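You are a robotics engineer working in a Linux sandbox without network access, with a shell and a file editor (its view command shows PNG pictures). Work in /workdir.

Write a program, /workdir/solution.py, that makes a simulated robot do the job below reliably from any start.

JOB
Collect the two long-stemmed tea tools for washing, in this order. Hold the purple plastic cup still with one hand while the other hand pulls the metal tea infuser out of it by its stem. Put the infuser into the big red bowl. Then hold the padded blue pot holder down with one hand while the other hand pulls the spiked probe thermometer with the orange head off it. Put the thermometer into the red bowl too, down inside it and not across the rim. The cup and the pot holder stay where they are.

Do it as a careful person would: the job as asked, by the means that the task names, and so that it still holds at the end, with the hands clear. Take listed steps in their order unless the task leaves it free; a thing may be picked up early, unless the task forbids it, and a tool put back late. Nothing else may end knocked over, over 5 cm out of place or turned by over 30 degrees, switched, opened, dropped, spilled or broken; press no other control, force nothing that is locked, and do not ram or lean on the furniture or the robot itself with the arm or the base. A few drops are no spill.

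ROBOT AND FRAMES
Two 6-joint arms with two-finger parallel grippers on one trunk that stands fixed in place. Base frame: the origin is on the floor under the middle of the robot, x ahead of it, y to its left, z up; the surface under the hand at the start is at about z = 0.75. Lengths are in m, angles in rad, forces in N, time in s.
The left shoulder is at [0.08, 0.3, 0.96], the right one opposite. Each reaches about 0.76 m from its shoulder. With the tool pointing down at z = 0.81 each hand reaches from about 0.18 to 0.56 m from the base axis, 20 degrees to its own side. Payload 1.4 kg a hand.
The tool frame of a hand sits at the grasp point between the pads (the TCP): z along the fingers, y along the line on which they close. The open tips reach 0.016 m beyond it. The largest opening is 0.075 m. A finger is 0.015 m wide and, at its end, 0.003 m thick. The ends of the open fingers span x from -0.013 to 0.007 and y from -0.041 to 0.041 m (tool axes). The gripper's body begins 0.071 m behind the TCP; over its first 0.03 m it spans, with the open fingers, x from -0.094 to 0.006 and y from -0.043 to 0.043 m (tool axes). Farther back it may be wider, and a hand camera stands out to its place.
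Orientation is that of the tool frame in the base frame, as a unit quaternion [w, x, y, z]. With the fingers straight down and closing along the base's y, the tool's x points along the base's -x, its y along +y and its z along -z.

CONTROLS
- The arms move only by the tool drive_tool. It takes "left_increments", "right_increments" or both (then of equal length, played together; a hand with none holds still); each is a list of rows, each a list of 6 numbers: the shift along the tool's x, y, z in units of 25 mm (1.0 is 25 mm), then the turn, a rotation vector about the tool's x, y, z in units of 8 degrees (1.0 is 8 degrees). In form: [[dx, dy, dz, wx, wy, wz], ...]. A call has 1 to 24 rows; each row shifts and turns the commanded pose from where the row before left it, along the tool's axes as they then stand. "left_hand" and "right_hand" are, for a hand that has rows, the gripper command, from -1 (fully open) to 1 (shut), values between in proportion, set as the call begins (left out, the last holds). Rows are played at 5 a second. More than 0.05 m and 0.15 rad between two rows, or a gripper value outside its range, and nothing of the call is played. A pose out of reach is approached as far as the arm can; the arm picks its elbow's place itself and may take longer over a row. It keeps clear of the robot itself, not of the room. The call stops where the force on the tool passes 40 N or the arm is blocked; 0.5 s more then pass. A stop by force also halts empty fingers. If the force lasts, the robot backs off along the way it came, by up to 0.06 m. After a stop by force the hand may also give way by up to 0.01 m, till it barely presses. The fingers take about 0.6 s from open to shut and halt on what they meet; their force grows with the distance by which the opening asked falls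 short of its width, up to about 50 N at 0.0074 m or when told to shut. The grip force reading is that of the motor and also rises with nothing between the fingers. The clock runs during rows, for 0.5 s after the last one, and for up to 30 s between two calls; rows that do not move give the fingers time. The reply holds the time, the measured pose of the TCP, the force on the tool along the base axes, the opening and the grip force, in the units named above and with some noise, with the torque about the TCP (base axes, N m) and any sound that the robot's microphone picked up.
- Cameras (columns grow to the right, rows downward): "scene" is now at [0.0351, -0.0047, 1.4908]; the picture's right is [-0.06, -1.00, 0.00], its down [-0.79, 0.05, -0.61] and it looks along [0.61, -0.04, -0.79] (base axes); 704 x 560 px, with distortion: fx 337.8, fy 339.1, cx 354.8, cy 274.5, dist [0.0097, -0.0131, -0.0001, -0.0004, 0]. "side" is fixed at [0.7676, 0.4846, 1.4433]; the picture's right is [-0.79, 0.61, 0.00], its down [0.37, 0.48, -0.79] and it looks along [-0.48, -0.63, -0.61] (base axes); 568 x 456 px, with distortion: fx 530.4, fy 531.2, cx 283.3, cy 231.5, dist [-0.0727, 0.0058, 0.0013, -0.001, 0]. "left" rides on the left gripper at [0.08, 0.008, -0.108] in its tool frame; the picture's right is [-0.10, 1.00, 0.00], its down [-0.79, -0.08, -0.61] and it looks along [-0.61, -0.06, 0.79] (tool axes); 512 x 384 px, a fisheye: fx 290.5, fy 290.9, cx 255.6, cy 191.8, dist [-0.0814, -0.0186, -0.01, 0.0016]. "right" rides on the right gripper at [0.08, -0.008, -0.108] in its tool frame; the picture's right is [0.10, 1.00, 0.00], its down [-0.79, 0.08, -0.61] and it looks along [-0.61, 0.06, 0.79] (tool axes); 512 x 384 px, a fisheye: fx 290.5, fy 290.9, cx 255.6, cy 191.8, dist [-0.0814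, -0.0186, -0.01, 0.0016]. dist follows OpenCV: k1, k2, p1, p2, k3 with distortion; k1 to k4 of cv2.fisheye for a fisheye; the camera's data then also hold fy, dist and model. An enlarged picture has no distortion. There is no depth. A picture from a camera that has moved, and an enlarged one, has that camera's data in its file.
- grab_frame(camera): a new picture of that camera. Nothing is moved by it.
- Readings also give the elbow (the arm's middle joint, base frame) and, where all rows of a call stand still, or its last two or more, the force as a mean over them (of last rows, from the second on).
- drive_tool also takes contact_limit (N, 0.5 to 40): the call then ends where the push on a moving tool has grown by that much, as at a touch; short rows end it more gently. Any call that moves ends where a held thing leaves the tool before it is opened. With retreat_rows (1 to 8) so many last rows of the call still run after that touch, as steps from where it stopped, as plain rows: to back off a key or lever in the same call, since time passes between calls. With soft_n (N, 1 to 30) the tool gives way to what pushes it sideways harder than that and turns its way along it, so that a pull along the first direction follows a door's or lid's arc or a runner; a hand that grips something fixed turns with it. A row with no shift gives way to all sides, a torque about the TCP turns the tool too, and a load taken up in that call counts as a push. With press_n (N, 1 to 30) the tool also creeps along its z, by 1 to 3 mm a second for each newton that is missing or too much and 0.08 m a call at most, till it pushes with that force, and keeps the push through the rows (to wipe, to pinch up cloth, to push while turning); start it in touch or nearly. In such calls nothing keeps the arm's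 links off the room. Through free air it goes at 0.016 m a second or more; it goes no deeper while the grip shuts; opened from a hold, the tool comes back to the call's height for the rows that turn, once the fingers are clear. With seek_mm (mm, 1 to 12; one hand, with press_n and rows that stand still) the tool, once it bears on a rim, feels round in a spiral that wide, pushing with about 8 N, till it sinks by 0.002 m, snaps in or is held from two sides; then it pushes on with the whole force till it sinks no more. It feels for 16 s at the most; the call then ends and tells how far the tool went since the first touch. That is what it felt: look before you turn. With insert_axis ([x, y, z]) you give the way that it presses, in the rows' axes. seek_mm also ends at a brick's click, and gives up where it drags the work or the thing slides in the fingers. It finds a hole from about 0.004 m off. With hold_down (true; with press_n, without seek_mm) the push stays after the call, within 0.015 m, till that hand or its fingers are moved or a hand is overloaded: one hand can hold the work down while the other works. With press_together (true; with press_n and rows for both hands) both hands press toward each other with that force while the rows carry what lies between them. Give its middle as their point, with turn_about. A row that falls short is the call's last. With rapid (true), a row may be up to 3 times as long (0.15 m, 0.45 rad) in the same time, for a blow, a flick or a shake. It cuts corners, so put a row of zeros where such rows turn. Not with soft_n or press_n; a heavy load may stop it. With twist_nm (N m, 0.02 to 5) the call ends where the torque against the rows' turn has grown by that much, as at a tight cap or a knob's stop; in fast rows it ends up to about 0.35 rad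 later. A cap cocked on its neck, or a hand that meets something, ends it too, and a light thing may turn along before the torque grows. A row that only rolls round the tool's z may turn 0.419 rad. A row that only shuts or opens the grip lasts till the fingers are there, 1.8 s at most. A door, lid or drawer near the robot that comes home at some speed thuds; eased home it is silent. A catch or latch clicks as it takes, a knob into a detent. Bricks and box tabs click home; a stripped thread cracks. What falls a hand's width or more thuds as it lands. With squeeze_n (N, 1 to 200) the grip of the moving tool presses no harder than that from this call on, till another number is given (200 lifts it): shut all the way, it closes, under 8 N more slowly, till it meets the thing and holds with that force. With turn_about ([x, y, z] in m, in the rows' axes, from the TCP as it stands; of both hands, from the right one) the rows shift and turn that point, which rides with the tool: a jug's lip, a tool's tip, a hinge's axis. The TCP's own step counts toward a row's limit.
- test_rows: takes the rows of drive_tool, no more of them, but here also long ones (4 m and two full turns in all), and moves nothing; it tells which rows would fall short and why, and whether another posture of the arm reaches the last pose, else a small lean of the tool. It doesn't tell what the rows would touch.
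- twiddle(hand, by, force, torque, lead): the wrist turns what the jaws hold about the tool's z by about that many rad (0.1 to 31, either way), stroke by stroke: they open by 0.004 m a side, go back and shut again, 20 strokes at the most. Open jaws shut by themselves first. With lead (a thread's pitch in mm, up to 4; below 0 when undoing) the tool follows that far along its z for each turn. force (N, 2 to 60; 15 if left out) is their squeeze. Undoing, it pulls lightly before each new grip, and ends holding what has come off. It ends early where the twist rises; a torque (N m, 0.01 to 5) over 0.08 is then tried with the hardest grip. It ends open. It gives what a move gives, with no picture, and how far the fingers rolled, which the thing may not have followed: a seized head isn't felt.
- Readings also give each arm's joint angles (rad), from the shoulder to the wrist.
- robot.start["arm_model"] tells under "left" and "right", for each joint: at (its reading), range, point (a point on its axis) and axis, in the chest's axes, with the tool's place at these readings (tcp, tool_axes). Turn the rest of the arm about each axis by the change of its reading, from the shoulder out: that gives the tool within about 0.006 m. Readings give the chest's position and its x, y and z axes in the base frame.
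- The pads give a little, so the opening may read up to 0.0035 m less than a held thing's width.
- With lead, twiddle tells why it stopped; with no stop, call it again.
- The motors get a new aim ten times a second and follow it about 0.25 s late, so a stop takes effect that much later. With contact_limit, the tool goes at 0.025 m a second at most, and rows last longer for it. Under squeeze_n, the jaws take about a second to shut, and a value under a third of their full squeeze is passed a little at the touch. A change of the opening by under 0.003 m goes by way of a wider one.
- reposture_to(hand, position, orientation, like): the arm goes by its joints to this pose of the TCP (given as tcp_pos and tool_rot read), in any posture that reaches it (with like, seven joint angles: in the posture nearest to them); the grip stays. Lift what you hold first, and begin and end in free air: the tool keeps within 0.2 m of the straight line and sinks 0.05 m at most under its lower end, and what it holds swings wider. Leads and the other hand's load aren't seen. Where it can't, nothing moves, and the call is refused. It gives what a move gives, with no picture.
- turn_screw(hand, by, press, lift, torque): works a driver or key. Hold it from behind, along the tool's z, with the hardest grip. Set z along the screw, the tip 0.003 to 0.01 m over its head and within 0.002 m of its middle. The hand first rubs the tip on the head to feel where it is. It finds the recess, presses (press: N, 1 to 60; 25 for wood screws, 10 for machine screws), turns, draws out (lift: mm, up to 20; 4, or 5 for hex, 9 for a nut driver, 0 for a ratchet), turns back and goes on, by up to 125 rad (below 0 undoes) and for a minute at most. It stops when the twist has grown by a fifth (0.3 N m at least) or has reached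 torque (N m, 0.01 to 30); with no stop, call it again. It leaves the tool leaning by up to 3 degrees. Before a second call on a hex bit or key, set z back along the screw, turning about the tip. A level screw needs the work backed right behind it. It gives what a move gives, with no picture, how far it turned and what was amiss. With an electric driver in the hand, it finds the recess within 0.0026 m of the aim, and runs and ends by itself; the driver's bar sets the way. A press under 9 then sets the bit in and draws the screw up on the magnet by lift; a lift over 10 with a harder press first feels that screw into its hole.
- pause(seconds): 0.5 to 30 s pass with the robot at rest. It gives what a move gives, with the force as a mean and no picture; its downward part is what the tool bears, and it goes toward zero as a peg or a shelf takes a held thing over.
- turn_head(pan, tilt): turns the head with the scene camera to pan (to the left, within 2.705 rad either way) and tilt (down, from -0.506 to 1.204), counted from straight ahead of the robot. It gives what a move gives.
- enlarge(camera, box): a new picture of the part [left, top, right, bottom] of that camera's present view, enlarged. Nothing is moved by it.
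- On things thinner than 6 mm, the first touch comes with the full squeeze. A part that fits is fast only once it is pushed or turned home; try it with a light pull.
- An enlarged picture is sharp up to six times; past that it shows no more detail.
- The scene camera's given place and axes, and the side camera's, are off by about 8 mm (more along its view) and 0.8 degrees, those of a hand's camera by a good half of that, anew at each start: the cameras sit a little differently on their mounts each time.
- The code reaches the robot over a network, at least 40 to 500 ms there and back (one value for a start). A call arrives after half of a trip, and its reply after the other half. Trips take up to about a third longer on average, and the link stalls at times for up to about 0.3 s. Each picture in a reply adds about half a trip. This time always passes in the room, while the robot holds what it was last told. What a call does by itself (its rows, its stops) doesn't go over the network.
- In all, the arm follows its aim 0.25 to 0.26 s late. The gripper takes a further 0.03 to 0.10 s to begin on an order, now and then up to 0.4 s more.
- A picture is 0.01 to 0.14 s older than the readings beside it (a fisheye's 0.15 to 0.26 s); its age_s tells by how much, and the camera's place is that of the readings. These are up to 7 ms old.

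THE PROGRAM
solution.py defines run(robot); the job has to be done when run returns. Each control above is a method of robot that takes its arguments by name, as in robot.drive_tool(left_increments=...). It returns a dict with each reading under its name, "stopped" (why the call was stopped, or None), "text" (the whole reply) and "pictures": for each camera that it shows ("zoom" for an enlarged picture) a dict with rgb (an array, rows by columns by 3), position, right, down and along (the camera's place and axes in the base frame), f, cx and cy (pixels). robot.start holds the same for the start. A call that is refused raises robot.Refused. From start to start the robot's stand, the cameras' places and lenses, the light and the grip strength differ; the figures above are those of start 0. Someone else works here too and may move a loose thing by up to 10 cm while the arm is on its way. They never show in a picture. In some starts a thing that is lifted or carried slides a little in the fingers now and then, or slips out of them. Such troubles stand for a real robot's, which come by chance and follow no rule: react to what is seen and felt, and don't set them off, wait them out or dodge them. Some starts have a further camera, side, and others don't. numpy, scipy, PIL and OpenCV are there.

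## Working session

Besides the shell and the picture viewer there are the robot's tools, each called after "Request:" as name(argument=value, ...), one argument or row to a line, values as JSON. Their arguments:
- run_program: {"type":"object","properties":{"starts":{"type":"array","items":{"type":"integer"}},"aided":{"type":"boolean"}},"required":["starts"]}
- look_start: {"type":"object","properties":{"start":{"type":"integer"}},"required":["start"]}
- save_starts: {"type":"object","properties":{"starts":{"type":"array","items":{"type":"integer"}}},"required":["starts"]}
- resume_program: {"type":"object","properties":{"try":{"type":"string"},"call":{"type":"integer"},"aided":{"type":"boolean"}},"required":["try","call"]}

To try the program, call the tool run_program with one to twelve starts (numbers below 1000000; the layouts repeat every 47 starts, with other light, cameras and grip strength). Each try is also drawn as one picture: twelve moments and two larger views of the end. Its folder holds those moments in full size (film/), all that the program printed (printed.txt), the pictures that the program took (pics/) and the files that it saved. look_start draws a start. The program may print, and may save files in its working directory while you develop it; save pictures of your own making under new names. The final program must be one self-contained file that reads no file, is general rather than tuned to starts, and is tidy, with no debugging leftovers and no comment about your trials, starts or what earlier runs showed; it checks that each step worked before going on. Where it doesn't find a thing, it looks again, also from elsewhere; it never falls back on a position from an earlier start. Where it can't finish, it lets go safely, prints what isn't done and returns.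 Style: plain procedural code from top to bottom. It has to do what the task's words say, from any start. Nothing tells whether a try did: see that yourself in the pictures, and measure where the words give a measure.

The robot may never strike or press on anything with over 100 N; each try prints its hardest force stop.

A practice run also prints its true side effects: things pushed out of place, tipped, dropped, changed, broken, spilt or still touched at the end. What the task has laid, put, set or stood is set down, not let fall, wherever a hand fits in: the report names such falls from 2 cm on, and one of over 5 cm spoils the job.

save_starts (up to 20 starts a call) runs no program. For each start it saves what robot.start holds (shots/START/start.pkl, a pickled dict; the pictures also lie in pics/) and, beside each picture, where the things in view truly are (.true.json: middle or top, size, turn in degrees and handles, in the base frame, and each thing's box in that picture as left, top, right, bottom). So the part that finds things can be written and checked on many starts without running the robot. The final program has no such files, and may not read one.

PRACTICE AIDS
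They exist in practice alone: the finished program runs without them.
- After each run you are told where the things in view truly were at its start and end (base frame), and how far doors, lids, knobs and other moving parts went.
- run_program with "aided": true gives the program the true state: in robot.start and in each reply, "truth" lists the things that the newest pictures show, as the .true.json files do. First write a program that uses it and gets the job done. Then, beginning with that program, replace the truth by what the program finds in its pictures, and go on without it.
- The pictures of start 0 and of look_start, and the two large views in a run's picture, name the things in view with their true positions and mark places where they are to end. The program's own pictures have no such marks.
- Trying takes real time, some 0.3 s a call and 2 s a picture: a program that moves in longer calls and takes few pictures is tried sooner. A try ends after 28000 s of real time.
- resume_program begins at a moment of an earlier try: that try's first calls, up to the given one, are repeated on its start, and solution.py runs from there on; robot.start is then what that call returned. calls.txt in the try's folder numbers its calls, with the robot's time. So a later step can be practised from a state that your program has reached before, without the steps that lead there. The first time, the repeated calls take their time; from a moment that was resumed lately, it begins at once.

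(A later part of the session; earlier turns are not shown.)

```bash
cd /workdir && cat src/3_move.py src/debug.py
```

```text
# ---------------------------------------------------------------- moving

def call(robot, **arguments):
    S['now'] = robot.drive_tool(**arguments)
    return not S['now']['stopped']


def friction_band(hand, q):
    """How far each joint's aim must lead before the joint follows."""
    points = chain(hand, q)[2]
    return np.array([0.0035, 0.028 * np.linalg.norm((points[4] - points[1])[:2]), 0, 0.006, 0.006, 0.004, 0.003])


def between(hand, route, step):
    """Joint angles along a route, at most a step of the tool apart."""
    path = []
    for a, b in zip(route, route[1:]):
        (p, R), (p2, R2) = chain(hand, a)[:2], chain(hand, b)[:2]
        span = max(np.linalg.norm(p2 - p), np.linalg.norm(turn_vector(R.T @ R2)) / 4, np.abs(b - a).max() / 8, 1e-6)
        path += list(np.linspace(a, b, int(np.ceil(span / step)) + 1)[1:])
    return path


def drive(robot, hand, route, step=0.025):
    """Plays a route of joint angles, leading each joint by its friction; returns how far off the tool ends."""
    q, slack = joints(hand), S['slack'][hand]
    p, R = chain(hand, q + slack)[:2]
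    rows = []
    for goal in between(hand, [q] + route, step):
        band = friction_band(hand, goal)
        q, slack = goal, np.clip(slack + 12 * (goal - q), -band, band)
        p2, R2 = chain(hand, q + slack)[:2]
        w = turn_vector(R.T @ R2)
        n = 1 + int(max(np.linalg.norm(p2 - p) / (1.8 * step), np.linalg.norm(w) / 0.14))
        for _ in range(n):
            rows.append((np.r_[R.T @ (p2 - p) / 0.025, w / np.radians(8)] / n).tolist())
            R = R @ turn(w / n)
        p = p2
    rows += [[0.0] * 6] * 2
    for i in range(0, len(rows), 24):
        if not call(robot, **{hand + '_increments': rows[i:i + 24]}):
            S['slack'][hand] = np.zeros(7)
            raise Trouble('the %s arm was stopped: %s' % (hand, S['now']['stopped']))
    S['slack'][hand] = q + slack - joints(hand)
    return np.linalg.norm(chain(hand, q)[0] - chain(hand, joints(hand))[0])


def settle(hand):
    """In free air, the part of the lead that friction does not explain is sag: later moves keep it up."""
    band = friction_band(hand, joints(hand))
    sag = S['slack'][hand] - np.clip(S['slack'][hand], -band, band)
    S['slack'][hand] = S['slack'][hand] - sag
    return sag


def line(hand, p, R):
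    """Postures along a straight line from where the tool is to a pose."""
    p0, R0 = pose(hand)
    w, route = turn_vector(R0.T @ R), [joints(hand)]
    for t in np.linspace(0, 1, 2 + int(np.linalg.norm(p - p0) / 0.02))[1:]:
        route.append(solve(hand, p0 + t * (p - p0), R0 @ turn(t * w), route[-1])[0])
    return route[1:]


def straight(robot, hand, p, R, within=0.012, step=0.007):
    """Moves the tool along a line through free air and corrects until it is that near."""
    sag = 0
    for _ in range(3):
        route = line(hand, p, R)
        if np.linalg.norm(true_chain(hand, route[-1])[0] - p) > within + 0.006:
            raise Trouble('the %s hand cannot reach that far' % hand)
        miss = drive(robot, hand, route, step)
        if miss > 0.035:
            break
        sag = sag + settle(hand)
        if miss < within:
            return
    if miss > within + 0.004:
        S['slack'][hand] = S['slack'][hand] + sag
        raise Trouble('the %s hand did not get where it was sent' % hand)


def posture(hand, p, R):
    return solve(hand, p, R, S['model'][hand]['at'])


def park_posture(hand):
    return posture(hand, np.array([0.34, 0.37 if hand == 'left' else -0.37, TABLE + 0.25]), frame(0, 75))[0]


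def way_to(hand, goal):
    """The shortest of some routes to a posture that keeps clear of the things and the other arm."""
    start, other = joints(hand), body(OTHER[hand])

    def free(q):
        spheres = body(hand, q)
        return min(room(spheres), gap(spheres, other))

    def raised(q, height, back):
        p, R = true_chain(hand, q)[:2]
        return solve(hand, p + height * UP - back * unit((p - S['model'][hand]['point'][1]) * [1, 1, 0]), R, q)[0]

    routes = [[]]
    for height, back in ((0.05, 0), (0.1, 0), (0.06, 0.06), (0.15, 0.05)):
        a, b = raised(start, height, back), raised(goal, height, back)
        routes += [[a], [b], [a, b]]
    routes.append([a, park_posture(hand), b])
    ends, best = min(free(start), free(goal)), (-1, [])
    for via in routes:
        path = between(hand, [start] + via + [goal], 0.02)
        margins = [free(q) - min(0.025, ends - 0.004 + 0.004 * min(i, len(path) - 1 - i)) for i, q in enumerate(path)]
        if min(margins) > best[0]:
            best = min(margins), via
        if best[0] >= 0:
            break
    return best[1] + [goal]


def travel(robot, hand, p, R):
    if drive(robot, hand, way_to(hand, posture(hand, p, R)[0])) > 0.045:
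        raise Trouble('the %s arm was held up' % hand)
    settle(hand)


def back_out(robot, hand):
    """If the hand is at work on something, it lets go and leaves by the way noted for that."""
    if hand in S['exit']:
        opening, shift = S['exit'].pop(hand)
        if opening:
            open_to(robot, hand, opening)
        p, R = pose(hand)
        drive(robot, hand, line(hand, p + shift, R), 0.008)
        settle(hand)


def park(robot, hand):
    back_out(robot, hand)
    if np.abs(joints(hand) - park_posture(hand)).max() > 0.1:
        drive(robot, hand, way_to(hand, park_posture(hand)))
        settle(hand)


def open_to(robot, hand, opening):
    call(robot, **{hand + '_increments': [[0.0] * 6] * 3, hand + '_hand': float(1 - 2 * opening / OPEN)})


def grip(robot, hand, force):
    call(robot, squeeze_n=force, **{hand + '_increments': [[0.0] * 6] * 7, hand + '_hand': 1.0})
    return S['now'][hand + '_gripper_width']


def search(cost, bounds, tries=300, near=None):
    """The cheapest point found in a box: spread samples first, then ever smaller steps from the best."""
    rng = np.random.default_rng(0)
    low, high = np.array(bounds, float).T
    samples = rng.uniform(low, high, (tries // 3, len(low))) if near is None else [near]
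    least, best = min(((cost(v), v) for v in samples), key=lambda pair: pair[0])
    for spread in np.geomspace(0.25 if near is None else 0.08, 0.02, tries):
        v = np.clip(best + spread * (high - low) * rng.normal(size=len(low)) * (rng.random(len(low)) < 0.5), low, high)
        value = cost(v)
        if value < least:
            least, best = value, v
    return best, least


def penalty(gaps, misses):
    """Grows as gaps shrink and as poses fall out of reach; one gap of nothing costs 1."""
    gaps = np.array(gaps)
    return np.sum(np.exp(-np.maximum(gaps, 0) / 0.006) - np.minimum(gaps, 0) / 0.006) + 150 * np.sum(misses)



# ================= development hooks =================
import pickle as _pk, time as _time, traceback as _tb
_LOG = []; _STATES = {}; _last = [None]
import copy as _copy
def _snap():
    return _copy.deepcopy({k: v for k, v in S.items() if k not in ('now', 'overview', 'truth', 'fits') and not k.startswith('picture')})
class _Rec:
    def __init__(self, robot):
        self._r = robot; self.start = robot.start; self.Refused = robot.Refused; self.n = 0
    def __getattr__(self, name):
        f = getattr(self._r, name)
        def g(**k):
            _last[0] = _snap(); r = f(**k); self.n += 1; S['n'] = self.n
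            if r.get('truth'): S['truth'] = {**S.get('truth', {}), **{t['name']: t for t in r['truth'] if 'centre' in t}}
            if r.get('stopped'): print('   [%d] STOPPED' % self.n, r['stopped'])
            _LOG.append((name, k, dict(r)))
            _STATES[self.n - 1] = _last[0]; _last[0] = None
            return r
        return g
_absorb = absorb
_fit = fit
def fit(picture, seen, P):
    r = _fit(picture, seen, P); S['fits'].append((round(r[0]), {k: round(float(v), 1) for k, v in r[3].items()})); return r
def absorb(picture, names):
    S['fits'] = []; x0 = S['x'].copy(); t = _time.process_time()
    h = picture['camera']; p0 = pose(h)[0] if h != 'scene' else 0
    r = _absorb(picture, names)
    d = {n: (1000 * (S['x'] - x0)[SLOT[n]][:3]).round().astype(int).tolist() for n in r}
    print('   [%s] %s' % (S.get('n'), h), 'dtcp', (1000 * (pose(h)[0] - p0)).round().tolist() if h != 'scene' else '', d, S['fits'][:1], len(S['fits']), S['fits'][-1:] if len(S['fits']) > 1 else '')
    return r
_straight = straight
def straight(robot, hand, p, R, **k):
    n0 = S.get('n')
    _straight(robot, hand, p, R, **k)
    a, b = pose(hand)
    print('   [%s-%s] straight %s' % (n0 + 1, S.get('n'), hand), p.round(3), 'err', (1000 * (a - p)).round(1), np.degrees(turn_vector(b @ R.T)).round(1), 'room %.3f gap %.3f' % (room(np.vstack(parts(hand, joints(hand), 0.03)[2:8])), gap(body('left'), body('right'))))
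_next = next_step
def next_step(robot):
    print('STEP at call', S.get('n'), S['infuser'], S['thermometer'], 't', S['now']['t']); _next(robot)
_run = run
def run(robot):
    np.set_printoptions(suppress=True, linewidth=200)
    try:
        _run(_Rec(robot))
    except Exception:
        print(_tb.format_exc())
    print('cpu', _time.process_time(), 'est', {n: S['x'][SLOT[n]].round(4).tolist() for n in ('cup', 'bowl', 'pad', 'head')})
    _pk.dump((dict(robot.start), _LOG, _STATES), open('log.pkl', 'wb'))
```

```bash
cd /workdir && cat src/4_see.py
```

```text
# ---------------------------------------------------------------- cameras

def to_pixels(picture, Q):
    """Pixels of points given in the camera's axes."""
    if picture.get('model') == 'fisheye':
        r = np.hypot(Q[:, 0], Q[:, 1]) + 1e-12
        a = np.minimum(np.arctan2(r, Q[:, 2]), 1.15)
        xy = Q[:, :2] * (a * np.polyval(np.r_[picture['dist'][::-1], 1], a * a) / r)[:, None]
    else:
        xy = Q[:, :2] / np.maximum(Q[:, 2:], 0.02)
    return xy * [picture['f'], picture.get('fy', picture['f'])] + [picture['cx'], picture['cy']]


def to_rays(picture, uv):
    xy = (np.atleast_2d(uv) - np.array([picture['cx'], picture['cy']])) / [picture['f'], picture.get('fy', picture['f'])]
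    r = np.linalg.norm(xy, axis=1) + 1e-12
    a = np.arctan(r)
    if picture.get('model') == 'fisheye':
        t = np.linspace(0, 1.15, 400)
        a = np.interp(r, t * np.polyval(np.r_[picture['dist'][::-1], 1], t * t), t)
    return np.column_stack([xy * (np.sin(a) / r)[:, None], np.cos(a)])


def camera_axes(picture):
    return np.array([picture['right'], picture['down'], picture['along']], float)


def viewpoint(picture, x=None):
    """Where the camera of a picture truly was, and its axes as rows."""
    x = S['x'] if x is None else x
    if picture['camera'] == 'scene':
        error = x[SLOT['scene']]
        return picture['position'] + error[:3], camera_axes(picture) @ turn(error[3:]).T
    eye = S['eye'][picture['camera']]
    p, R = true_chain(picture['camera'], joints(picture['camera']), x)[:2]
    return p + R @ eye['position'], eye['axes'] @ R.T


def project(picture, points):
    position, axes = viewpoint(picture)
    return to_pixels(picture, (np.atleast_2d(points) - position) @ axes.T)


def on_plane(picture, uv, z):
    position, axes = viewpoint(picture)
    rays = to_rays(picture, uv) @ axes
    return position + rays * ((z - position[2]) / np.minimum(rays[:, 2], -1e-3))[:, None]


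def silhouette(picture, points):
    """Mask of the convex hull of points."""
    mask = np.zeros(picture['rgb'].shape[:2], np.uint8)
    position, axes = viewpoint(picture)
    Q = (points - position) @ axes.T
    Q = Q[Q[:, 2] > 0.35 * np.linalg.norm(Q, axis=1)]
    if len(Q) > 2:
        cv2.fillConvexPoly(mask, cv2.convexHull(to_pixels(picture, Q).round().astype(np.int32)), 1)
    return mask


def skin(spheres):
    directions = np.vstack([np.eye(3), -np.eye(3), lathe([(0.82, -0.57), (0.82, 0.57)], 6)])
    return (spheres[:, None, :3] + spheres[:, None, 3:] * directions).reshape(-1, 3)


def grown(mask, pixels):
    return cv2.dilate(mask, cv2.getStructuringElement(cv2.MORPH_ELLIPSE, (2 * pixels + 1,) * 2))


def hidden(picture):
    """Mask of what the arms cover, and of the picture's border."""
    mask = np.ones(picture['rgb'].shape[:2], np.uint8)
    mask[1:-1, 1:-1] = 0
    for hand in OTHER:
        groups = parts(hand, joints(hand), S['now'][hand + '_gripper_width'])
        own = hand == picture['camera']
        for spheres in groups[:3] + groups[8:] if own else groups:
            mask |= silhouette(picture, skin(spheres + [0, 0, 0, 0 if own else 0.008]))
    if picture.get('model') == 'fisheye':
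        v, u = np.indices(mask.shape)
        mask[np.hypot(u - picture['cx'], v - picture['cy']) > 0.93 * picture['f']] = 1
    return grown(mask, 2)


def colour_masks(picture):
    g = np.log(cv2.GaussianBlur(picture['rgb'].astype(np.float32), (0, 0), 0.9) + 6)
    a, b = g[..., 0] - g[..., 1], g[..., 2] - g[..., 1]
    masks = {'purple': (a > 0.1) & (b > 0.2), 'red': a > 0.65, 'blue': (a < -0.1) & (b > 0.22)}
    return {k: cv2.morphologyEx(m.astype(np.uint8), cv2.MORPH_OPEN, np.ones((3, 3), np.uint8)) for k, m in masks.items()}


def blobs(mask):
    n, labels, stats, _ = cv2.connectedComponentsWithStats(mask)
    return [(labels == k).astype(np.uint8) for k in np.argsort(-stats[:, 4]) if k > 0 and stats[k, 4] > 40]


def take(robot, camera, box=None):
    reply = robot.grab_frame(camera=camera) if box is None else robot.enlarge(camera=camera, box=box)
    picture = dict(reply['pictures'][camera if box is None else 'zoom'], camera=camera)
    return dict(picture, colours=colour_masks(picture))


def find_eye(hand, picture):
    """The camera's place in the tool frame, from where the edges of the open fingers lie in its picture."""
    R = Rotation.from_quat(np.roll(S['now'][hand + '_tool_rot'], -1)).as_matrix()
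    position, axes = (picture['position'] - np.array(S['now'][hand + '_tcp_pos'])) @ R, camera_axes(picture) @ R
    corners = np.array([[0.0072, 0.0392, 0.0161], [0.0097, 0.043, -0.0146], [0.0098, 0.0579, -0.0514],
                        [-0.0038, 0.0372, 0.0155], [-0.0464, 0.0392, -0.033]])
    edges = [(corners[a] * [1, s, 1], corners[b] * [1, s, 1], n) for s in (1, -1)
             for a, b, n in ((0, 1, 12), (1, 2, 16), (0, 3, 5), (3, 4, 18))]
    points = np.vstack([a + np.outer((np.arange(n) + 0.5) / n, b - a) for a, b, n in edges])
    ahead = points + np.vstack([np.tile(0.001 * unit(b - a), (n, 1)) for a, b, n in edges])
    along = to_pixels(picture, (ahead - position) @ axes.T) - to_pixels(picture, (points - position) @ axes.T)
    along /= np.linalg.norm(along, axis=1)[:, None]
    g = cv2.GaussianBlur(np.log(picture['rgb'].astype(np.float32) + 12), (0, 0), 1.2)
    g = np.dstack([g.mean(2), 3 * (g[..., 0] - g[..., 1]), 2 * (g[..., 1] - g[..., 2])])
    slopes = cv2.Sobel(g, cv2.CV_32F, 1, 0), cv2.Sobel(g, cv2.CV_32F, 0, 1)
    for step, n in ((0.0012, 14), (0.0003, 6)):
        trials = position + (np.indices((2 * n + 1,) * 3).reshape(3, -1).T - n) * step
        uv = to_pixels(picture, (points - trials[:, None]).reshape(-1, 3) @ axes.T).reshape(len(trials), -1, 2)
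        gx, gy = [cv2.remap(s, uv.astype(np.float32), None, cv2.INTER_LINEAR) for s in slopes]
        across = np.linalg.norm(gx * along[:, 1:] - gy * along[:, :1], axis=2)
        position = trials[np.sqrt(across).mean(1).argmax()]
    return {'position': position, 'axes': axes}


# ---------------------------------------------------------------- the estimate

def shape_at(name, x=None):
    values = (S['x'] if x is None else x)[SLOT[name]]
    return SHAPE[name] @ turn([0, 0, values[3]]).T + values[:3]


def beyond(rays, points):
    """By what angle each ray passes outside the silhouette of a convex set of points."""
    w = unit(rays.mean(0))
    e = unit(np.cross(w, [0.8, 0.5, 0.1]))
    flat = points @ np.array([e, np.cross(w, e)]).T / np.maximum(points @ w, 1e-3)[:, None]
    hull = points[cv2.convexHull(flat.astype(np.float32), returnPoints=False)[:, 0]]
    normals = np.cross(hull, np.roll(hull, -1, 0))
    normals *= (-np.sign(normals @ points.mean(0)) / (np.linalg.norm(normals, axis=1) + 1e-15))[:, None]
    return (rays @ normals.T).max(1)


def outlines(picture, names):
    """For each thing, rays along the free outline of the blobs that lie about where it is expected."""
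    expected = {name: silhouette(picture, shape_at(name)) for name in names}
    covered, found = hidden(picture), {}
    for name in names:
        near, mask = grown(expected[name], 22), np.zeros_like(covered)
        rivals = [m for other, m in expected.items() if other != name and COLOUR[other] == COLOUR[name]]
        for blob in blobs(picture['colours'][COLOUR[name]]):
            if (blob & near).sum() > 0.5 * blob.sum() and all((blob & m).sum() <= (blob & expected[name]).sum() for m in rivals):
                mask |= blob
        if mask.sum() <= max(100, 0.15 * (expected[name] > covered).sum()):
            continue
        if name == 'head' and (unit(viewpoint(picture)[0] - place(name)[0])[2] < 0.42
                               or (expected[name] & covered).sum() > 0.6 * expected[name].sum()):
            continue
        uv = np.vstack(cv2.findContours(mask, cv2.RETR_EXTERNAL, cv2.CHAIN_APPROX_NONE)[0])[:, 0]
        rays = to_rays(picture, uv)
        keep = (beyond(rays, rays) * picture['f'] > -2.5) & (covered[uv[:, 1], uv[:, 0]] == 0)
        if name != 'head':
            keep &= grown(picture['colours']['purple' if name == 'bowl' else 'red'], 4)[uv[:, 1], uv[:, 0]] == 0
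        if keep.sum() > 50:
            found[name] = rays[keep][::1 + keep.sum() // 60]
    return found


def loosened(P, name, amount):
    """The covariance after a thing may have been moved, or an arm may have bent otherwise, by some amount."""
    P = P.copy()
    spread = np.r_[ARM_SPREAD[:6], np.zeros(9)] if name in OTHER else np.array([0.03, 0.03, 0.003, 0.3])
    P[SLOT[name], SLOT[name]] += np.diag(amount * spread) ** 2
    return P


def reset(name, values, spread):
    """Forgets what was known of a part of the estimate."""
    where = np.arange(len(S['x']))[name if isinstance(name, slice) else SLOT[name]]
    S['x'][where], S['P'][where, :], S['P'][:, where] = values, 0, 0
    S['P'][where, where] = np.square(spread)


def fit(picture, seen, P):
    """The estimate that best fits both the outlines and what was known: its cost, values, covariance and misfits."""
    position = viewpoint(picture)[0]
    sigma = np.concatenate([np.full(len(rays), np.hypot(0.7 / picture['f'], ROUGH[name] / np.linalg.norm(place(name)[0] - position)))
                            for name, rays in seen.items()])
    share = np.concatenate([np.full(len(rays), 12 / len(rays)) for rays in seen.values()])
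    free = np.concatenate([np.arange(len(P))[SLOT[name]] for name in [picture['camera'], *seen]])

    def misfit(x):
        position, axes = viewpoint(picture, x)
        return (np.concatenate([beyond(rays, (shape_at(name, x) - position) @ axes.T) for name, rays in seen.items()])
                + 0.8 / picture['f']) / sigma

    x, known = S['x'].copy(), np.linalg.inv(P)
    for scale in (40, 20, 10, 5, 3, 2, 1.5, 1.5, 1.5):
        r, J = misfit(x), np.zeros((len(sigma), len(x)))
        for k in free:
            J[:, k] = (misfit(x + 1e-4 * np.eye(len(x))[k]) - r) / 1e-4
        weight = share / (1 + (r / scale) ** 2) / max(1, scale / 5)
        H = known + J.T @ (J * weight[:, None])
        x += np.linalg.solve(H, known @ (S['x'] - x) - J.T @ (weight * r))
    r = misfit(x)
    cost = (x - S['x']) @ known @ (x - S['x']) + 2.25 * share @ np.log1p(r * r / 2.25)
    pieces = np.split(np.abs(r), np.cumsum([len(rays) for rays in seen.values()])[:-1])
    return cost, x, np.linalg.inv(H), {name: np.median(piece) for name, piece in zip(seen, pieces)}


def absorb(picture, names):
    """Refines the estimate with a picture, allowing that things were moved; returns the things that it showed."""
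    arms = [hand for hand in OTHER if hand == picture['camera']]
    for hand in arms:
        reset(slice(SLOT[hand].stop - 6, SLOT[hand].stop), 0, ARM_SPREAD[-6:])
        S['P'] = loosened(S['P'], hand, 0.05 + 0.25 * min(1, np.linalg.norm(joints(hand) - S['looked'][hand])))
        S['looked'][hand] = joints(hand)
    seen = outlines(picture, names)
    while seen:
        P = S['P']
        for name in seen:
            P = loosened(P, name, 0.02)
        best = fit(picture, seen, P)
        for _ in range(2):
            if best[0] < 16 + 8 * len(seen):
                break
            trials = [(fit(picture, seen, loosened(P, name, 1)), name) for name in arms + list(seen)]
            result, name = min(trials, key=lambda trial: trial[0][0] - 5 * (trial[1] in arms))
            if result[0] > best[0] - 14:
                break
            best, P = result, loosened(P, name, 1)
        worst = max(best[3], key=best[3].get)
        if best[3][worst] < 2:
            S['x'], S['P'] = best[1:3]
            break
        del seen[worst]
    update_lying()
    return list(seen)


def update_lying():
    if S['infuser'] == 'cup':
        S['lying']['infuser'] = moved(INFUSER, place('cup')[0] + 0.004 * UP, turn([0, -np.pi / 2, 0]))
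    if S['thermometer'] == 'out':
        S['lying']['thermometer'] = moved(THERMOMETER, place('head')[0] + 0.0085 * UP, place('head')[1])


def things():
    return ['cup', 'bowl', 'pad'] + ['head'] * (S['thermometer'] == 'out')


def layout():
    return np.array([place(name)[0] for name in things()])


def look(robot, hand, target):
    """Takes in what a hand's camera sees. It is Trouble if the target is not there or things have been moved."""
    before = layout()
    if target not in absorb(take(robot, hand), [name for name in things() if name != 'pad']):
        raise Trouble('the %s is not where it was' % target)
    if np.linalg.norm(layout() - before, axis=1).max() > 0.028:
        raise Trouble('things have been moved')


def line_contrast(picture, start, direction):
    """How much a line on the table stands out from what lies beside it."""
    points = start + np.outer(np.linspace(0.045, 0.13, 20), direction)
    g = np.log(cv2.GaussianBlur(picture['rgb'].astype(np.float32), (0, 0), 0.7) + 10)
    middle, one, two = [cv2.remap(g, project(picture, points + side * np.cross(UP, direction)).astype(np.float32)[None],
                                  None, cv2.INTER_LINEAR)[0] for side in (0, 0.006, -0.006)]
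    return np.median(np.minimum(np.linalg.norm(middle - one, axis=1), np.linalg.norm(middle - two, axis=1)))


def spot(picture, name):
    """Looks over the whole table for a thing by its colour and size, and puts the estimate there if it was elsewhere."""
    height, smallest, largest = {'cup': (0.05, 0.002, 0.016), 'bowl': (0.07, 0.012, 0.08), 'pad': (0.01, 0.005, 0.05),
                                 'head': (0.008, 0.0007, 0.0045)}[name]
    for blob in blobs(picture['colours'][COLOUR[name]]):
        P = on_plane(picture, cv2.convexHull(cv2.findNonZero(blob))[:, 0], FOOT[name] + height)[:, :2].astype(np.float32)
        centre, sides, angle = cv2.minAreaRect(P)
        if not (smallest < cv2.contourArea(P) < largest and 0.15 < centre[0] < 1 and abs(centre[1]) < 0.7):
            continue
        if name in S['found'] and (blob & grown(silhouette(picture, shape_at(name)), 3)).sum() > 0.8 * blob.sum():
            return
        if name == 'head':
            middle = np.r_[centre, FOOT[name] + height]
            headings = [angle + 90 * (sides[0] < sides[1]) + back + off for back in (0, 180) for off in range(-8, 9)]
            angle = max(headings, key=lambda heading: line_contrast(picture, middle, level(heading)))
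        reset(name, [*centre, FOOT[name], np.radians(angle)], [0.04, 0.04, 0.002, 0.2])
        S['found'].add(name)
        return


def table_picture(robot):
    """An enlarged picture of the part of the table that the arms reach."""
    overview = S['overview']
    uv = project(overview, np.array([[x, y, TABLE] for x in (0.27, 0.88) for y in (-0.42, 0.42)]))
    size = np.array(overview['rgb'].shape[1::-1]) - 1
    return take(robot, 'scene', [int(v) for v in np.r_[np.clip(uv.min(0), 0, size), np.clip(uv.max(0), 0, size)]])


def survey(robot):
    picture = table_picture(robot)
    for name in things():
        spot(picture, name)
    return absorb(picture, [name for name in things() if name in S['found']])


def face(robot, pan, tilt):
    S['now'] = robot.turn_head(pan=pan, tilt=tilt)
    reset('scene', 0, SCENE_SPREAD)
    S['overview'] = take(robot, 'scene')
```

```bash
cd /workdir && cat src/5_job.py
```

```text
# ---------------------------------------------------------------- the infuser

def find_things(robot):
    """Finds the things with the head camera, from other directions too if need be."""
    for pan, tilt in ((0, 0.92), (0.4, 0.85), (-0.4, 0.85), (0, 0.7)):
        face(robot, pan, tilt)
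        if len(survey(robot)) == len(things()):
            return
        for name in things():
            spot(S['overview'], name)
    if not S['found'] >= set(things()):
        raise Trouble('not found: ' + ', '.join(sorted(set(things()) - S['found'])))


def cup_pose(heading, pitch, height, back=0.0):
    return place('cup')[0] + height * UP - (0.012 + back) * level(heading), frame(heading, pitch)


def stem_pose(heading, pitch, up=0.0):
    R = frame(heading, pitch)
    return place('cup')[0] + (0.004 + STEM_GRIP + up) * UP - 0.007 * R[:, 2], R


def plan_pull(near=None):
    """How the left hand holds the cup and how the right hand takes the stem, so that both fit."""
    def cost(v):
        q, miss = posture('left', *cup_pose(*v[:3]))
        left, holding = parts('left', q, OPEN), body('left', q, 0.066)
        gaps = [room(np.vstack(left[:2]), ['cup', 'infuser']), room(np.vstack(left[2:]))]
        misses = [miss, solve('left', *cup_pose(*v[:3], 0.05), q)[1]]
        q = S['model']['right']['at']
        for up in (0, 0.04, 0.07, 0.11):
            q, miss = solve('right', *stem_pose(*v[3:], up), q)
            right = parts('right', q, 0.005 if up else 0.016)
            gaps += [room(np.vstack(right[2:]), ['infuser']), gap(np.vstack(right), holding if up else np.vstack(left))]
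            misses.append(miss)
        return penalty(gaps, misses) + 4 * (v[2] - 0.05) + 0.002 * v[3]

    v, value = search(cost, [(-110, -35), (15, 38), (0.05, 0.068), (0, 90), (2, 14)], 300 if near is None else 100, near)
    print('plan_pull', v.round(3), round(value, 2))
    return v


def load(hand, name):
    """Notes that a tool, which lay at a known place, now rides in a hand."""
    p, R = pose(hand)
    S['load'][hand] = moved(S['lying'].pop(name), -p @ R, R.T)
    S[name] = hand
    del S['exit'][hand]


def pull_infuser(robot):
    """The left hand waits beside the cup, the right one comes round the stem, the left holds, the right pulls."""
    plan = plan_pull()
    open_to(robot, 'left', OPEN)
    travel(robot, 'left', cup_pose(*plan[:3], 0.09)[0] + 0.1 * UP, frame(plan[0], 42))
    look(robot, 'left', 'cup')
    p, R = cup_pose(*plan[:3], 0.06)
    travel(robot, 'left', p + 0.01 * UP, R)
    look(robot, 'left', 'cup')

    open_to(robot, 'right', 0.04)
    radial = heading_of(place('cup')[0] - S['model']['right']['point'][1])
    for heading, back, up, pitch in ((radial, 0.2, 0.13, 50), (plan[3], 0.08, 0.09, 30)):
        travel(robot, 'right', stem_pose(heading, pitch, up)[0] - back * level(heading), frame(heading, pitch))
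        look(robot, 'right', 'cup')
    plan = plan_pull(plan)
    travel(robot, 'right', *stem_pose(*plan[3:], 0.055))
    look(robot, 'right', 'cup')
    S['exit']['right'] = 0.03, 0.06 * UP
    straight(robot, 'right', *stem_pose(*plan[3:], 0.006))
    look(robot, 'right', 'cup')
    straight(robot, 'right', *stem_pose(*plan[3:]), within=0.003)
    open_to(robot, 'right', 0.016)

    S['exit']['left'] = OPEN, 0.012 * UP - 0.055 * level(plan[0])
    straight(robot, 'left', *cup_pose(*plan[:3], 0.028))
    look(robot, 'left', 'cup')
    straight(robot, 'left', *cup_pose(*plan[:3]), within=0.004)
    width = grip(robot, 'left', 9)
    print('cup width', width)
    if not 0.052 < width < 0.072:
        raise Trouble('the cup is not in the grip')
    S['P'] = loosened(S['P'], 'cup', 0.1)
    look(robot, 'right', 'cup')
    straight(robot, 'right', *stem_pose(*plan[3:]), within=0.004)
    width = grip(robot, 'right', 40)
    print('stem width', width)
    if not 0.002 < width < 0.02:
        raise Trouble('the stem is not in the grip')
    take(robot, 'right')
    load('right', 'infuser')
    p, R = pose('right')
    straight(robot, 'right', p + 0.112 * UP, R, within=0.008)
    take(robot, 'right')
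    park(robot, 'left')


# ---------------------------------------------------------------- the thermometer

def press_pose(u, v, heading, pitch, roll, up=0.0):
    foot, axes = place('pad')
    R = frame(heading, pitch, roll)
    corner = min((R @ [x, 0, 0.016] for x in (-0.011, 0.007)), key=lambda point: point[2])
    return foot + axes @ [u, v, PAD_TOP + up] - corner, R


def head_pose(pitch, up=0.0):
    foot, axes = place('head')
    R = frame(heading_of(axes[:, 0]), pitch)
    return foot - (0.004 + 0.3 * up) * axes[:, 0] + (0.002 + up - (R @ [0.007, 0, 0.016])[2]) * UP, R


def plan_lift():
    """Where the right hand presses on the pot holder and how the left hand takes the thermometer."""
    def cost(v):
        q, miss = posture('right', *press_pose(*v[:5]))
        right = parts('right', q, 0)
        gaps = [room(np.vstack(right[:2]), ['pad', 'table']) - 0.006, room(np.vstack(right[2:])) - 0.004]
        misses = [miss, solve('right', *press_pose(*v[:5], 0.05), q)[1]]
        for up in (0, 0.04):
            q, miss = posture('left', *head_pose(v[5], up))
            left = parts('left', q, 0.05)
            gaps += [room(np.vstack(left[2:])), gap(np.vstack(left), np.vstack(right)) - 0.01]
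            misses.append(miss)
        gaps.append(gap(S['lying']['thermometer'] + [0, 0, 0.04, 0], np.vstack(right)) - 0.006)
        return penalty(gaps, misses) + 3e-4 * (v[5] - 80) ** 2 + 4e-4 * (v[3] - 85) ** 2 + 20 * (v[0] ** 2 + v[1] ** 2)

    radial = heading_of(place('pad')[0] - S['model']['right']['point'][1])
    v, value = search(cost, [(-0.062, 0.062), (-0.062, 0.062), (radial - 60, radial + 60), (45, 90), (-140, 140), (60, 88)], 450)
    print('plan_lift', v.round(3), round(value, 2))
    return v[:5], v[5]


def hold_pad(robot, press):
    """Sets the shut fingertips on the pot holder and lets the joints' aims lead as far as a push of 5 N needs."""
    open_to(robot, 'right', 0)
    travel(robot, 'right', *press_pose(*press, 0.07))
    before = layout()
    absorb(take(robot, 'right'), things())
    if 'pad' not in survey(robot) or np.linalg.norm(layout() - before, axis=1).max() > 0.02:
        raise Trouble('things have been moved')
    S['exit']['right'] = None, 0.05 * UP
    straight(robot, 'right', *press_pose(*press, 0.008), within=0.006)
    p, R = press_pose(*press)
    q = line('right', p, R)[-1]
    _, _, points, axes = true_chain('right', q)
    drive(robot, 'right', [q, q + np.insert(np.cross(axes, p - points) @ (-5 * UP) / STIFFNESS, 2, 0)], 0.004)
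    off = pose('right')[0] - p
    print('press', off.round(4), S['slack']['right'].round(3), S['now']['right_ft_force'])
    if off[2] < -0.009 or np.linalg.norm(off) > 0.02:
        raise Trouble('the pot holder is not held down')


def lift_thermometer(robot):
    press, pitch = plan_lift()
    hold_pad(robot, press)
    open_to(robot, 'left', 0.05)
    for up in (0.09, 0.035):
        travel(robot, 'left', *head_pose(pitch, up))
        look(robot, 'left', 'head')
    S['exit']['left'] = 0.05, head_pose(pitch, 0.05)[0] - head_pose(pitch)[0]
    straight(robot, 'left', *head_pose(pitch), within=0.003)
    width = grip(robot, 'left', 30)
    print('head width', width)
    if not 0.012 < width < 0.033:
        raise Trouble('the thermometer is not in the grip')
    S['P'] = loosened(S['P'], 'head', 0.1)
    absorb(take(robot, 'left'), ['head'])
    p, R = head_pose(pitch, 0.05)
    load('left', 'thermometer')
    straight(robot, 'left', p, R)
    take(robot, 'left')
    print('press after', pose('right')[0] - press_pose(*press)[0], S['now']['right_ft_force'])
    park(robot, 'right')


# ---------------------------------------------------------------- the bowl

def own_frame(spheres, shape):
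    """Origin and axes of a tool's shape, given its spheres somewhere else."""
    a, b = shape[:, :3] - shape[:, :3].mean(0), spheres[:, :3] - spheres[:, :3].mean(0)
    R = Rotation.align_vectors(b, a)[0].as_matrix()
    return spheres[:, :3].mean(0) - R @ shape[:, :3].mean(0), R


def resting(shape, heading, slope, aside):
    """Origin and axes of a tool that lies at a slope in the bowl, as low as it can."""
    R = turn([0, 0, np.radians(heading)]) @ turn([0, -np.radians(slope), 0])
    spheres = moved(shape, aside * R[:, 1], R)
    shifts = np.outer(np.linspace(-0.1, 0.0, 101), level(heading))
    r = np.linalg.norm(spheres[:, :2] + shifts[:, None, :2], axis=2)
    wall = np.interp(r + 0.7 * spheres[:, 3], *BOWL_INSIDE.T, right=1)
    heights = (wall + 0.8 * spheres[:, 3] - spheres[:, 2]).max(1)
    return place('bowl')[0] + aside * R[:, 1] + shifts[heights.argmin()] + heights.min() * UP, R


def lay_pose(hand, shape, heading, slope, aside, lean, up=0.0):
    origin, R = resting(shape, heading, slope, aside)
    held_at, held_axes = own_frame(S['load'][hand], shape)
    across = held_axes[:, 0]
    upward = unit(across[2] * across - UP)
    tool = R @ turn([np.radians(lean), 0, 0]) @ np.array([across, np.cross(upward, across), upward])
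    return origin + up * UP - min(0.003 + 0.3 * up, 0.01) * level(heading) - tool @ held_at, tool


def lay_in_bowl(robot, name, shape, slopes, opening):
    hand = S[name]

    def cost(v):
        q, miss = posture(hand, *lay_pose(hand, shape, *v))
        groups = parts(hand, q, opening)
        q, miss_above = solve(hand, *lay_pose(hand, shape, *v, 0.07), q)
        gaps = [room(np.vstack(groups[:-1])) - 0.004, room(body(hand, q)), room(groups[-1], ['bowl', 'table'])]
        return penalty(gaps, [miss, miss_above]) + 0.01 * (v[1] - slopes[0]) + 2e-4 * v[3] ** 2 + 500 * v[2] ** 2

    v, value = search(cost, [(-180, 180), slopes, (-0.015, 0.015), (-25, 25)])
    print('lay', v.round(3), round(value, 2))
    travel(robot, hand, *lay_pose(hand, shape, *v, 0.11))
    look(robot, hand, 'bowl')
    straight(robot, hand, *lay_pose(hand, shape, *v, 0.04), step=0.012)
    look(robot, hand, 'bowl')
    S['exit'][hand] = None, 0.07 * UP
    straight(robot, hand, *lay_pose(hand, shape, *v, 0.014), within=0.005)
    for up in np.arange(0.004, -0.02, -0.006):
        p, R = lay_pose(hand, shape, *v, up)
        drive(robot, hand, line(hand, p, R), 0.004)
        print('   lower', round(up, 3), (pose(hand)[0] - p).round(4), S['now'][hand + '_ft_force'])
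        if pose(hand)[0][2] - p[2] > 0.005:
            break
    drive(robot, hand, [joints(hand)])
    take(robot, hand)
    S['lying'][name] = moved(S['load'].pop(hand), *pose(hand))
    S[name] = 'bowl'
    open_to(robot, hand, opening)
    take(robot, hand)
    back_out(robot, hand)
    take(robot, hand)
    park(robot, hand)


# ---------------------------------------------------------------- the job

def begin(robot):
    start = robot.start
    S.update(now=start, chest=np.array(start['chest position']), x=np.zeros(52), P=np.eye(52), load={}, lying={}, exit={},
             found=set(), infuser='cup', thermometer='out', slack={hand: np.zeros(7) for hand in OTHER},
             model={hand: {key: np.array(value, float) for key, value in start['arm_model'][hand].items()} for hand in OTHER})
    S['eye'] = {hand: find_eye(hand, start['pictures'][hand]) for hand in OTHER}
    S['looked'] = {hand: joints(hand) for hand in OTHER}
    for hand in OTHER:
        reset(hand, 0, ARM_SPREAD)
        p, R = pose(hand)
        drive(robot, hand, [posture(hand, p + 0.07 * UP, R)[0], park_posture(hand)])
        settle(hand)


def next_step(robot):
    if S['infuser'] == 'cup':
        pull_infuser(robot)
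    elif S['infuser'] in OTHER:
        lay_in_bowl(robot, 'infuser', INFUSER, (12, 30), 0.026)
    elif S['infuser'] != 'bowl':
        raise Trouble('the infuser is lost')
    elif S['thermometer'] == 'out':
        survey(robot)
        lift_thermometer(robot)
    else:
        lay_in_bowl(robot, 'thermometer', THERMOMETER, (13, 16), 0.04)


def recover(robot):
    for name in ('infuser', 'thermometer'):
        if S[name] in OTHER and S['now'][S[name] + '_gripper_width'] < 0.002:
            take(robot, S[name])
            del S['load'][S[name]]
            S[name] = 'out'
    for hand in OTHER:
        back_out(robot, hand)
    for hand in OTHER:
        if hand not in S['load']:
            park(robot, hand)
    find_things(robot)


def run(robot):
    begin(robot)
    find_things(robot)
    troubles = 0
    while S['thermometer'] != 'bowl' and troubles < 3:
        try:
            next_step(robot)
        except Trouble as trouble:
            print('TROUBLE', trouble)
            troubles += 1
            recover(robot)
    open_to(robot, 'right', OPEN)
    table_picture(robot)
```

```bash
cd /workdir && ls runs runs/008_start2 && cat runs/008_start2/printed.txt | cut -c1-220 && cat runs/008_start2/calls.txt | cut -c1-200 | head -60
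```

```text
runs:
002_start0
003_start0
004_start1
004_start5
005_start1
005_start3
006_start10
006_start6
006_start9
007_start0
007_start1
008_start0
008_start1
008_start2

runs/008_start2:
calls.txt
film
film.png
log.pkl
pics
printed.txt
solution.py
   [5] scene dtcp  {'cup': [3, -7, 0], 'bowl': [-13, 0, 0], 'pad': [44, 0, 0], 'head': [7, -1, 0]} [(24, {'cup': 0.5, 'bowl': 0.9, 'pad': 0.2, 'head': 0.2})] 1 
STEP at call 5 cup out t 7.6
plan_pull [-80.911  25.443   0.067  76.311   8.901] 0.38
   [8] left dtcp [-38.0, 9.0, -45.0] {'bowl': [1, -9, 1]} [(38, {'bowl': 1.1})] 3 [(38, {'bowl': 1.1})]
TROUBLE the cup is not where it was
   [12] scene dtcp  {'cup': [0, 2, 0], 'bowl': [0, 2, 0], 'pad': [0, 1, 0], 'head': [10, -2, 0]} [(26, {'cup': 0.4, 'bowl': 0.9, 'pad': 0.2, 'head': 0.4})] 1 
STEP at call 12 cup out t 27.7
plan_pull [-83.189  25.316   0.067  75.918  10.26 ] 0.37
   [15] left dtcp [3.0, -13.0, -16.0] {'cup': [-7, 5, 1], 'bowl': [-4, 4, 0]} [(22, {'cup': 0.4, 'bowl': 0.5})] 1 
   [16] STOPPED stopped in row 2 (left hand): the force on the tool passed its limit at 40 N (the readings are from after the stop); the commanded pose is now the measured one
TROUBLE the left arm was stopped: stopped in row 2 (left hand): the force on the tool passed its limit at 40 N (the readings are from after the stop); the commanded pose is now the measured one
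   [20] scene dtcp  {'cup': [1, 0, 0], 'bowl': [1, 0, 0], 'pad': [1, 0, 0], 'head': [1, 0, 0]} [(27, {'cup': 0.4, 'bowl': 0.9, 'pad': 0.2, 'head': 0.6})] 1 
STEP at call 20 cup out t 47.1
plan_pull [-83.554  25.232   0.067  77.648   9.73 ] 0.37
   [23] left dtcp [3.0, -0.0, 0.0] {'cup': [-1, -1, 0], 'bowl': [0, -1, 0]} [(14, {'cup': 0.4, 'bowl': 0.5})] 1 
   [24] STOPPED stopped in row 4 (left hand): the force on the tool passed its limit at 40 N (the readings are from after the stop); the commanded pose is now the measured one
TROUBLE the left arm was stopped: stopped in row 4 (left hand): the force on the tool passed its limit at 40 N (the readings are from after the stop); the commanded pose is now the measured one
   [28] scene dtcp  {'cup': [1, 1, 0], 'bowl': [0, 1, 0], 'pad': [1, 1, 0], 'head': [1, 1, 0]} [(34, {'cup': 0.4, 'bowl': 0.9, 'pad': 0.2, 'head': 0.7})] 1 
cpu 26.568296948 est {'cup': [0.6152, 0.1483, 0.7514, 0.1693], 'bowl': [0.4569, -0.054, 0.7546, 1.0896], 'pad': [0.4238, 0.1661, 0.7499, 0.0009], 'head': [0.436, 0.2123, 0.7616, 4.6836]}
1 3.8 s drive_tool
2 6.5 s drive_tool
3 7.6 s turn_head
4 7.8 s grab_frame
5 8.0 s enlarge
6 18.4 s drive_tool
7 22.5 s drive_tool
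8 22.6 s grab_frame
9 26.6 s drive_tool
10 27.7 s turn_head
11 27.8 s grab_frame
12 28.0 s enlarge
13 36.0 s drive_tool
14 40.4 s drive_tool
15 40.5 s grab_frame
16 41.7 s drive_tool
17 46.0 s drive_tool
18 47.1 s turn_head
19 47.2 s grab_frame
20 47.4 s enlarge
21 55.7 s drive_tool
22 60.0 s drive_tool
23 60.0 s grab_frame
24 61.6 s drive_tool
25 65.9 s drive_tool
26 67.0 s turn_head
27 67.1 s grab_frame
28 67.3 s enlarge
29 68.9 s drive_tool
30 69.0 s enlarge
```

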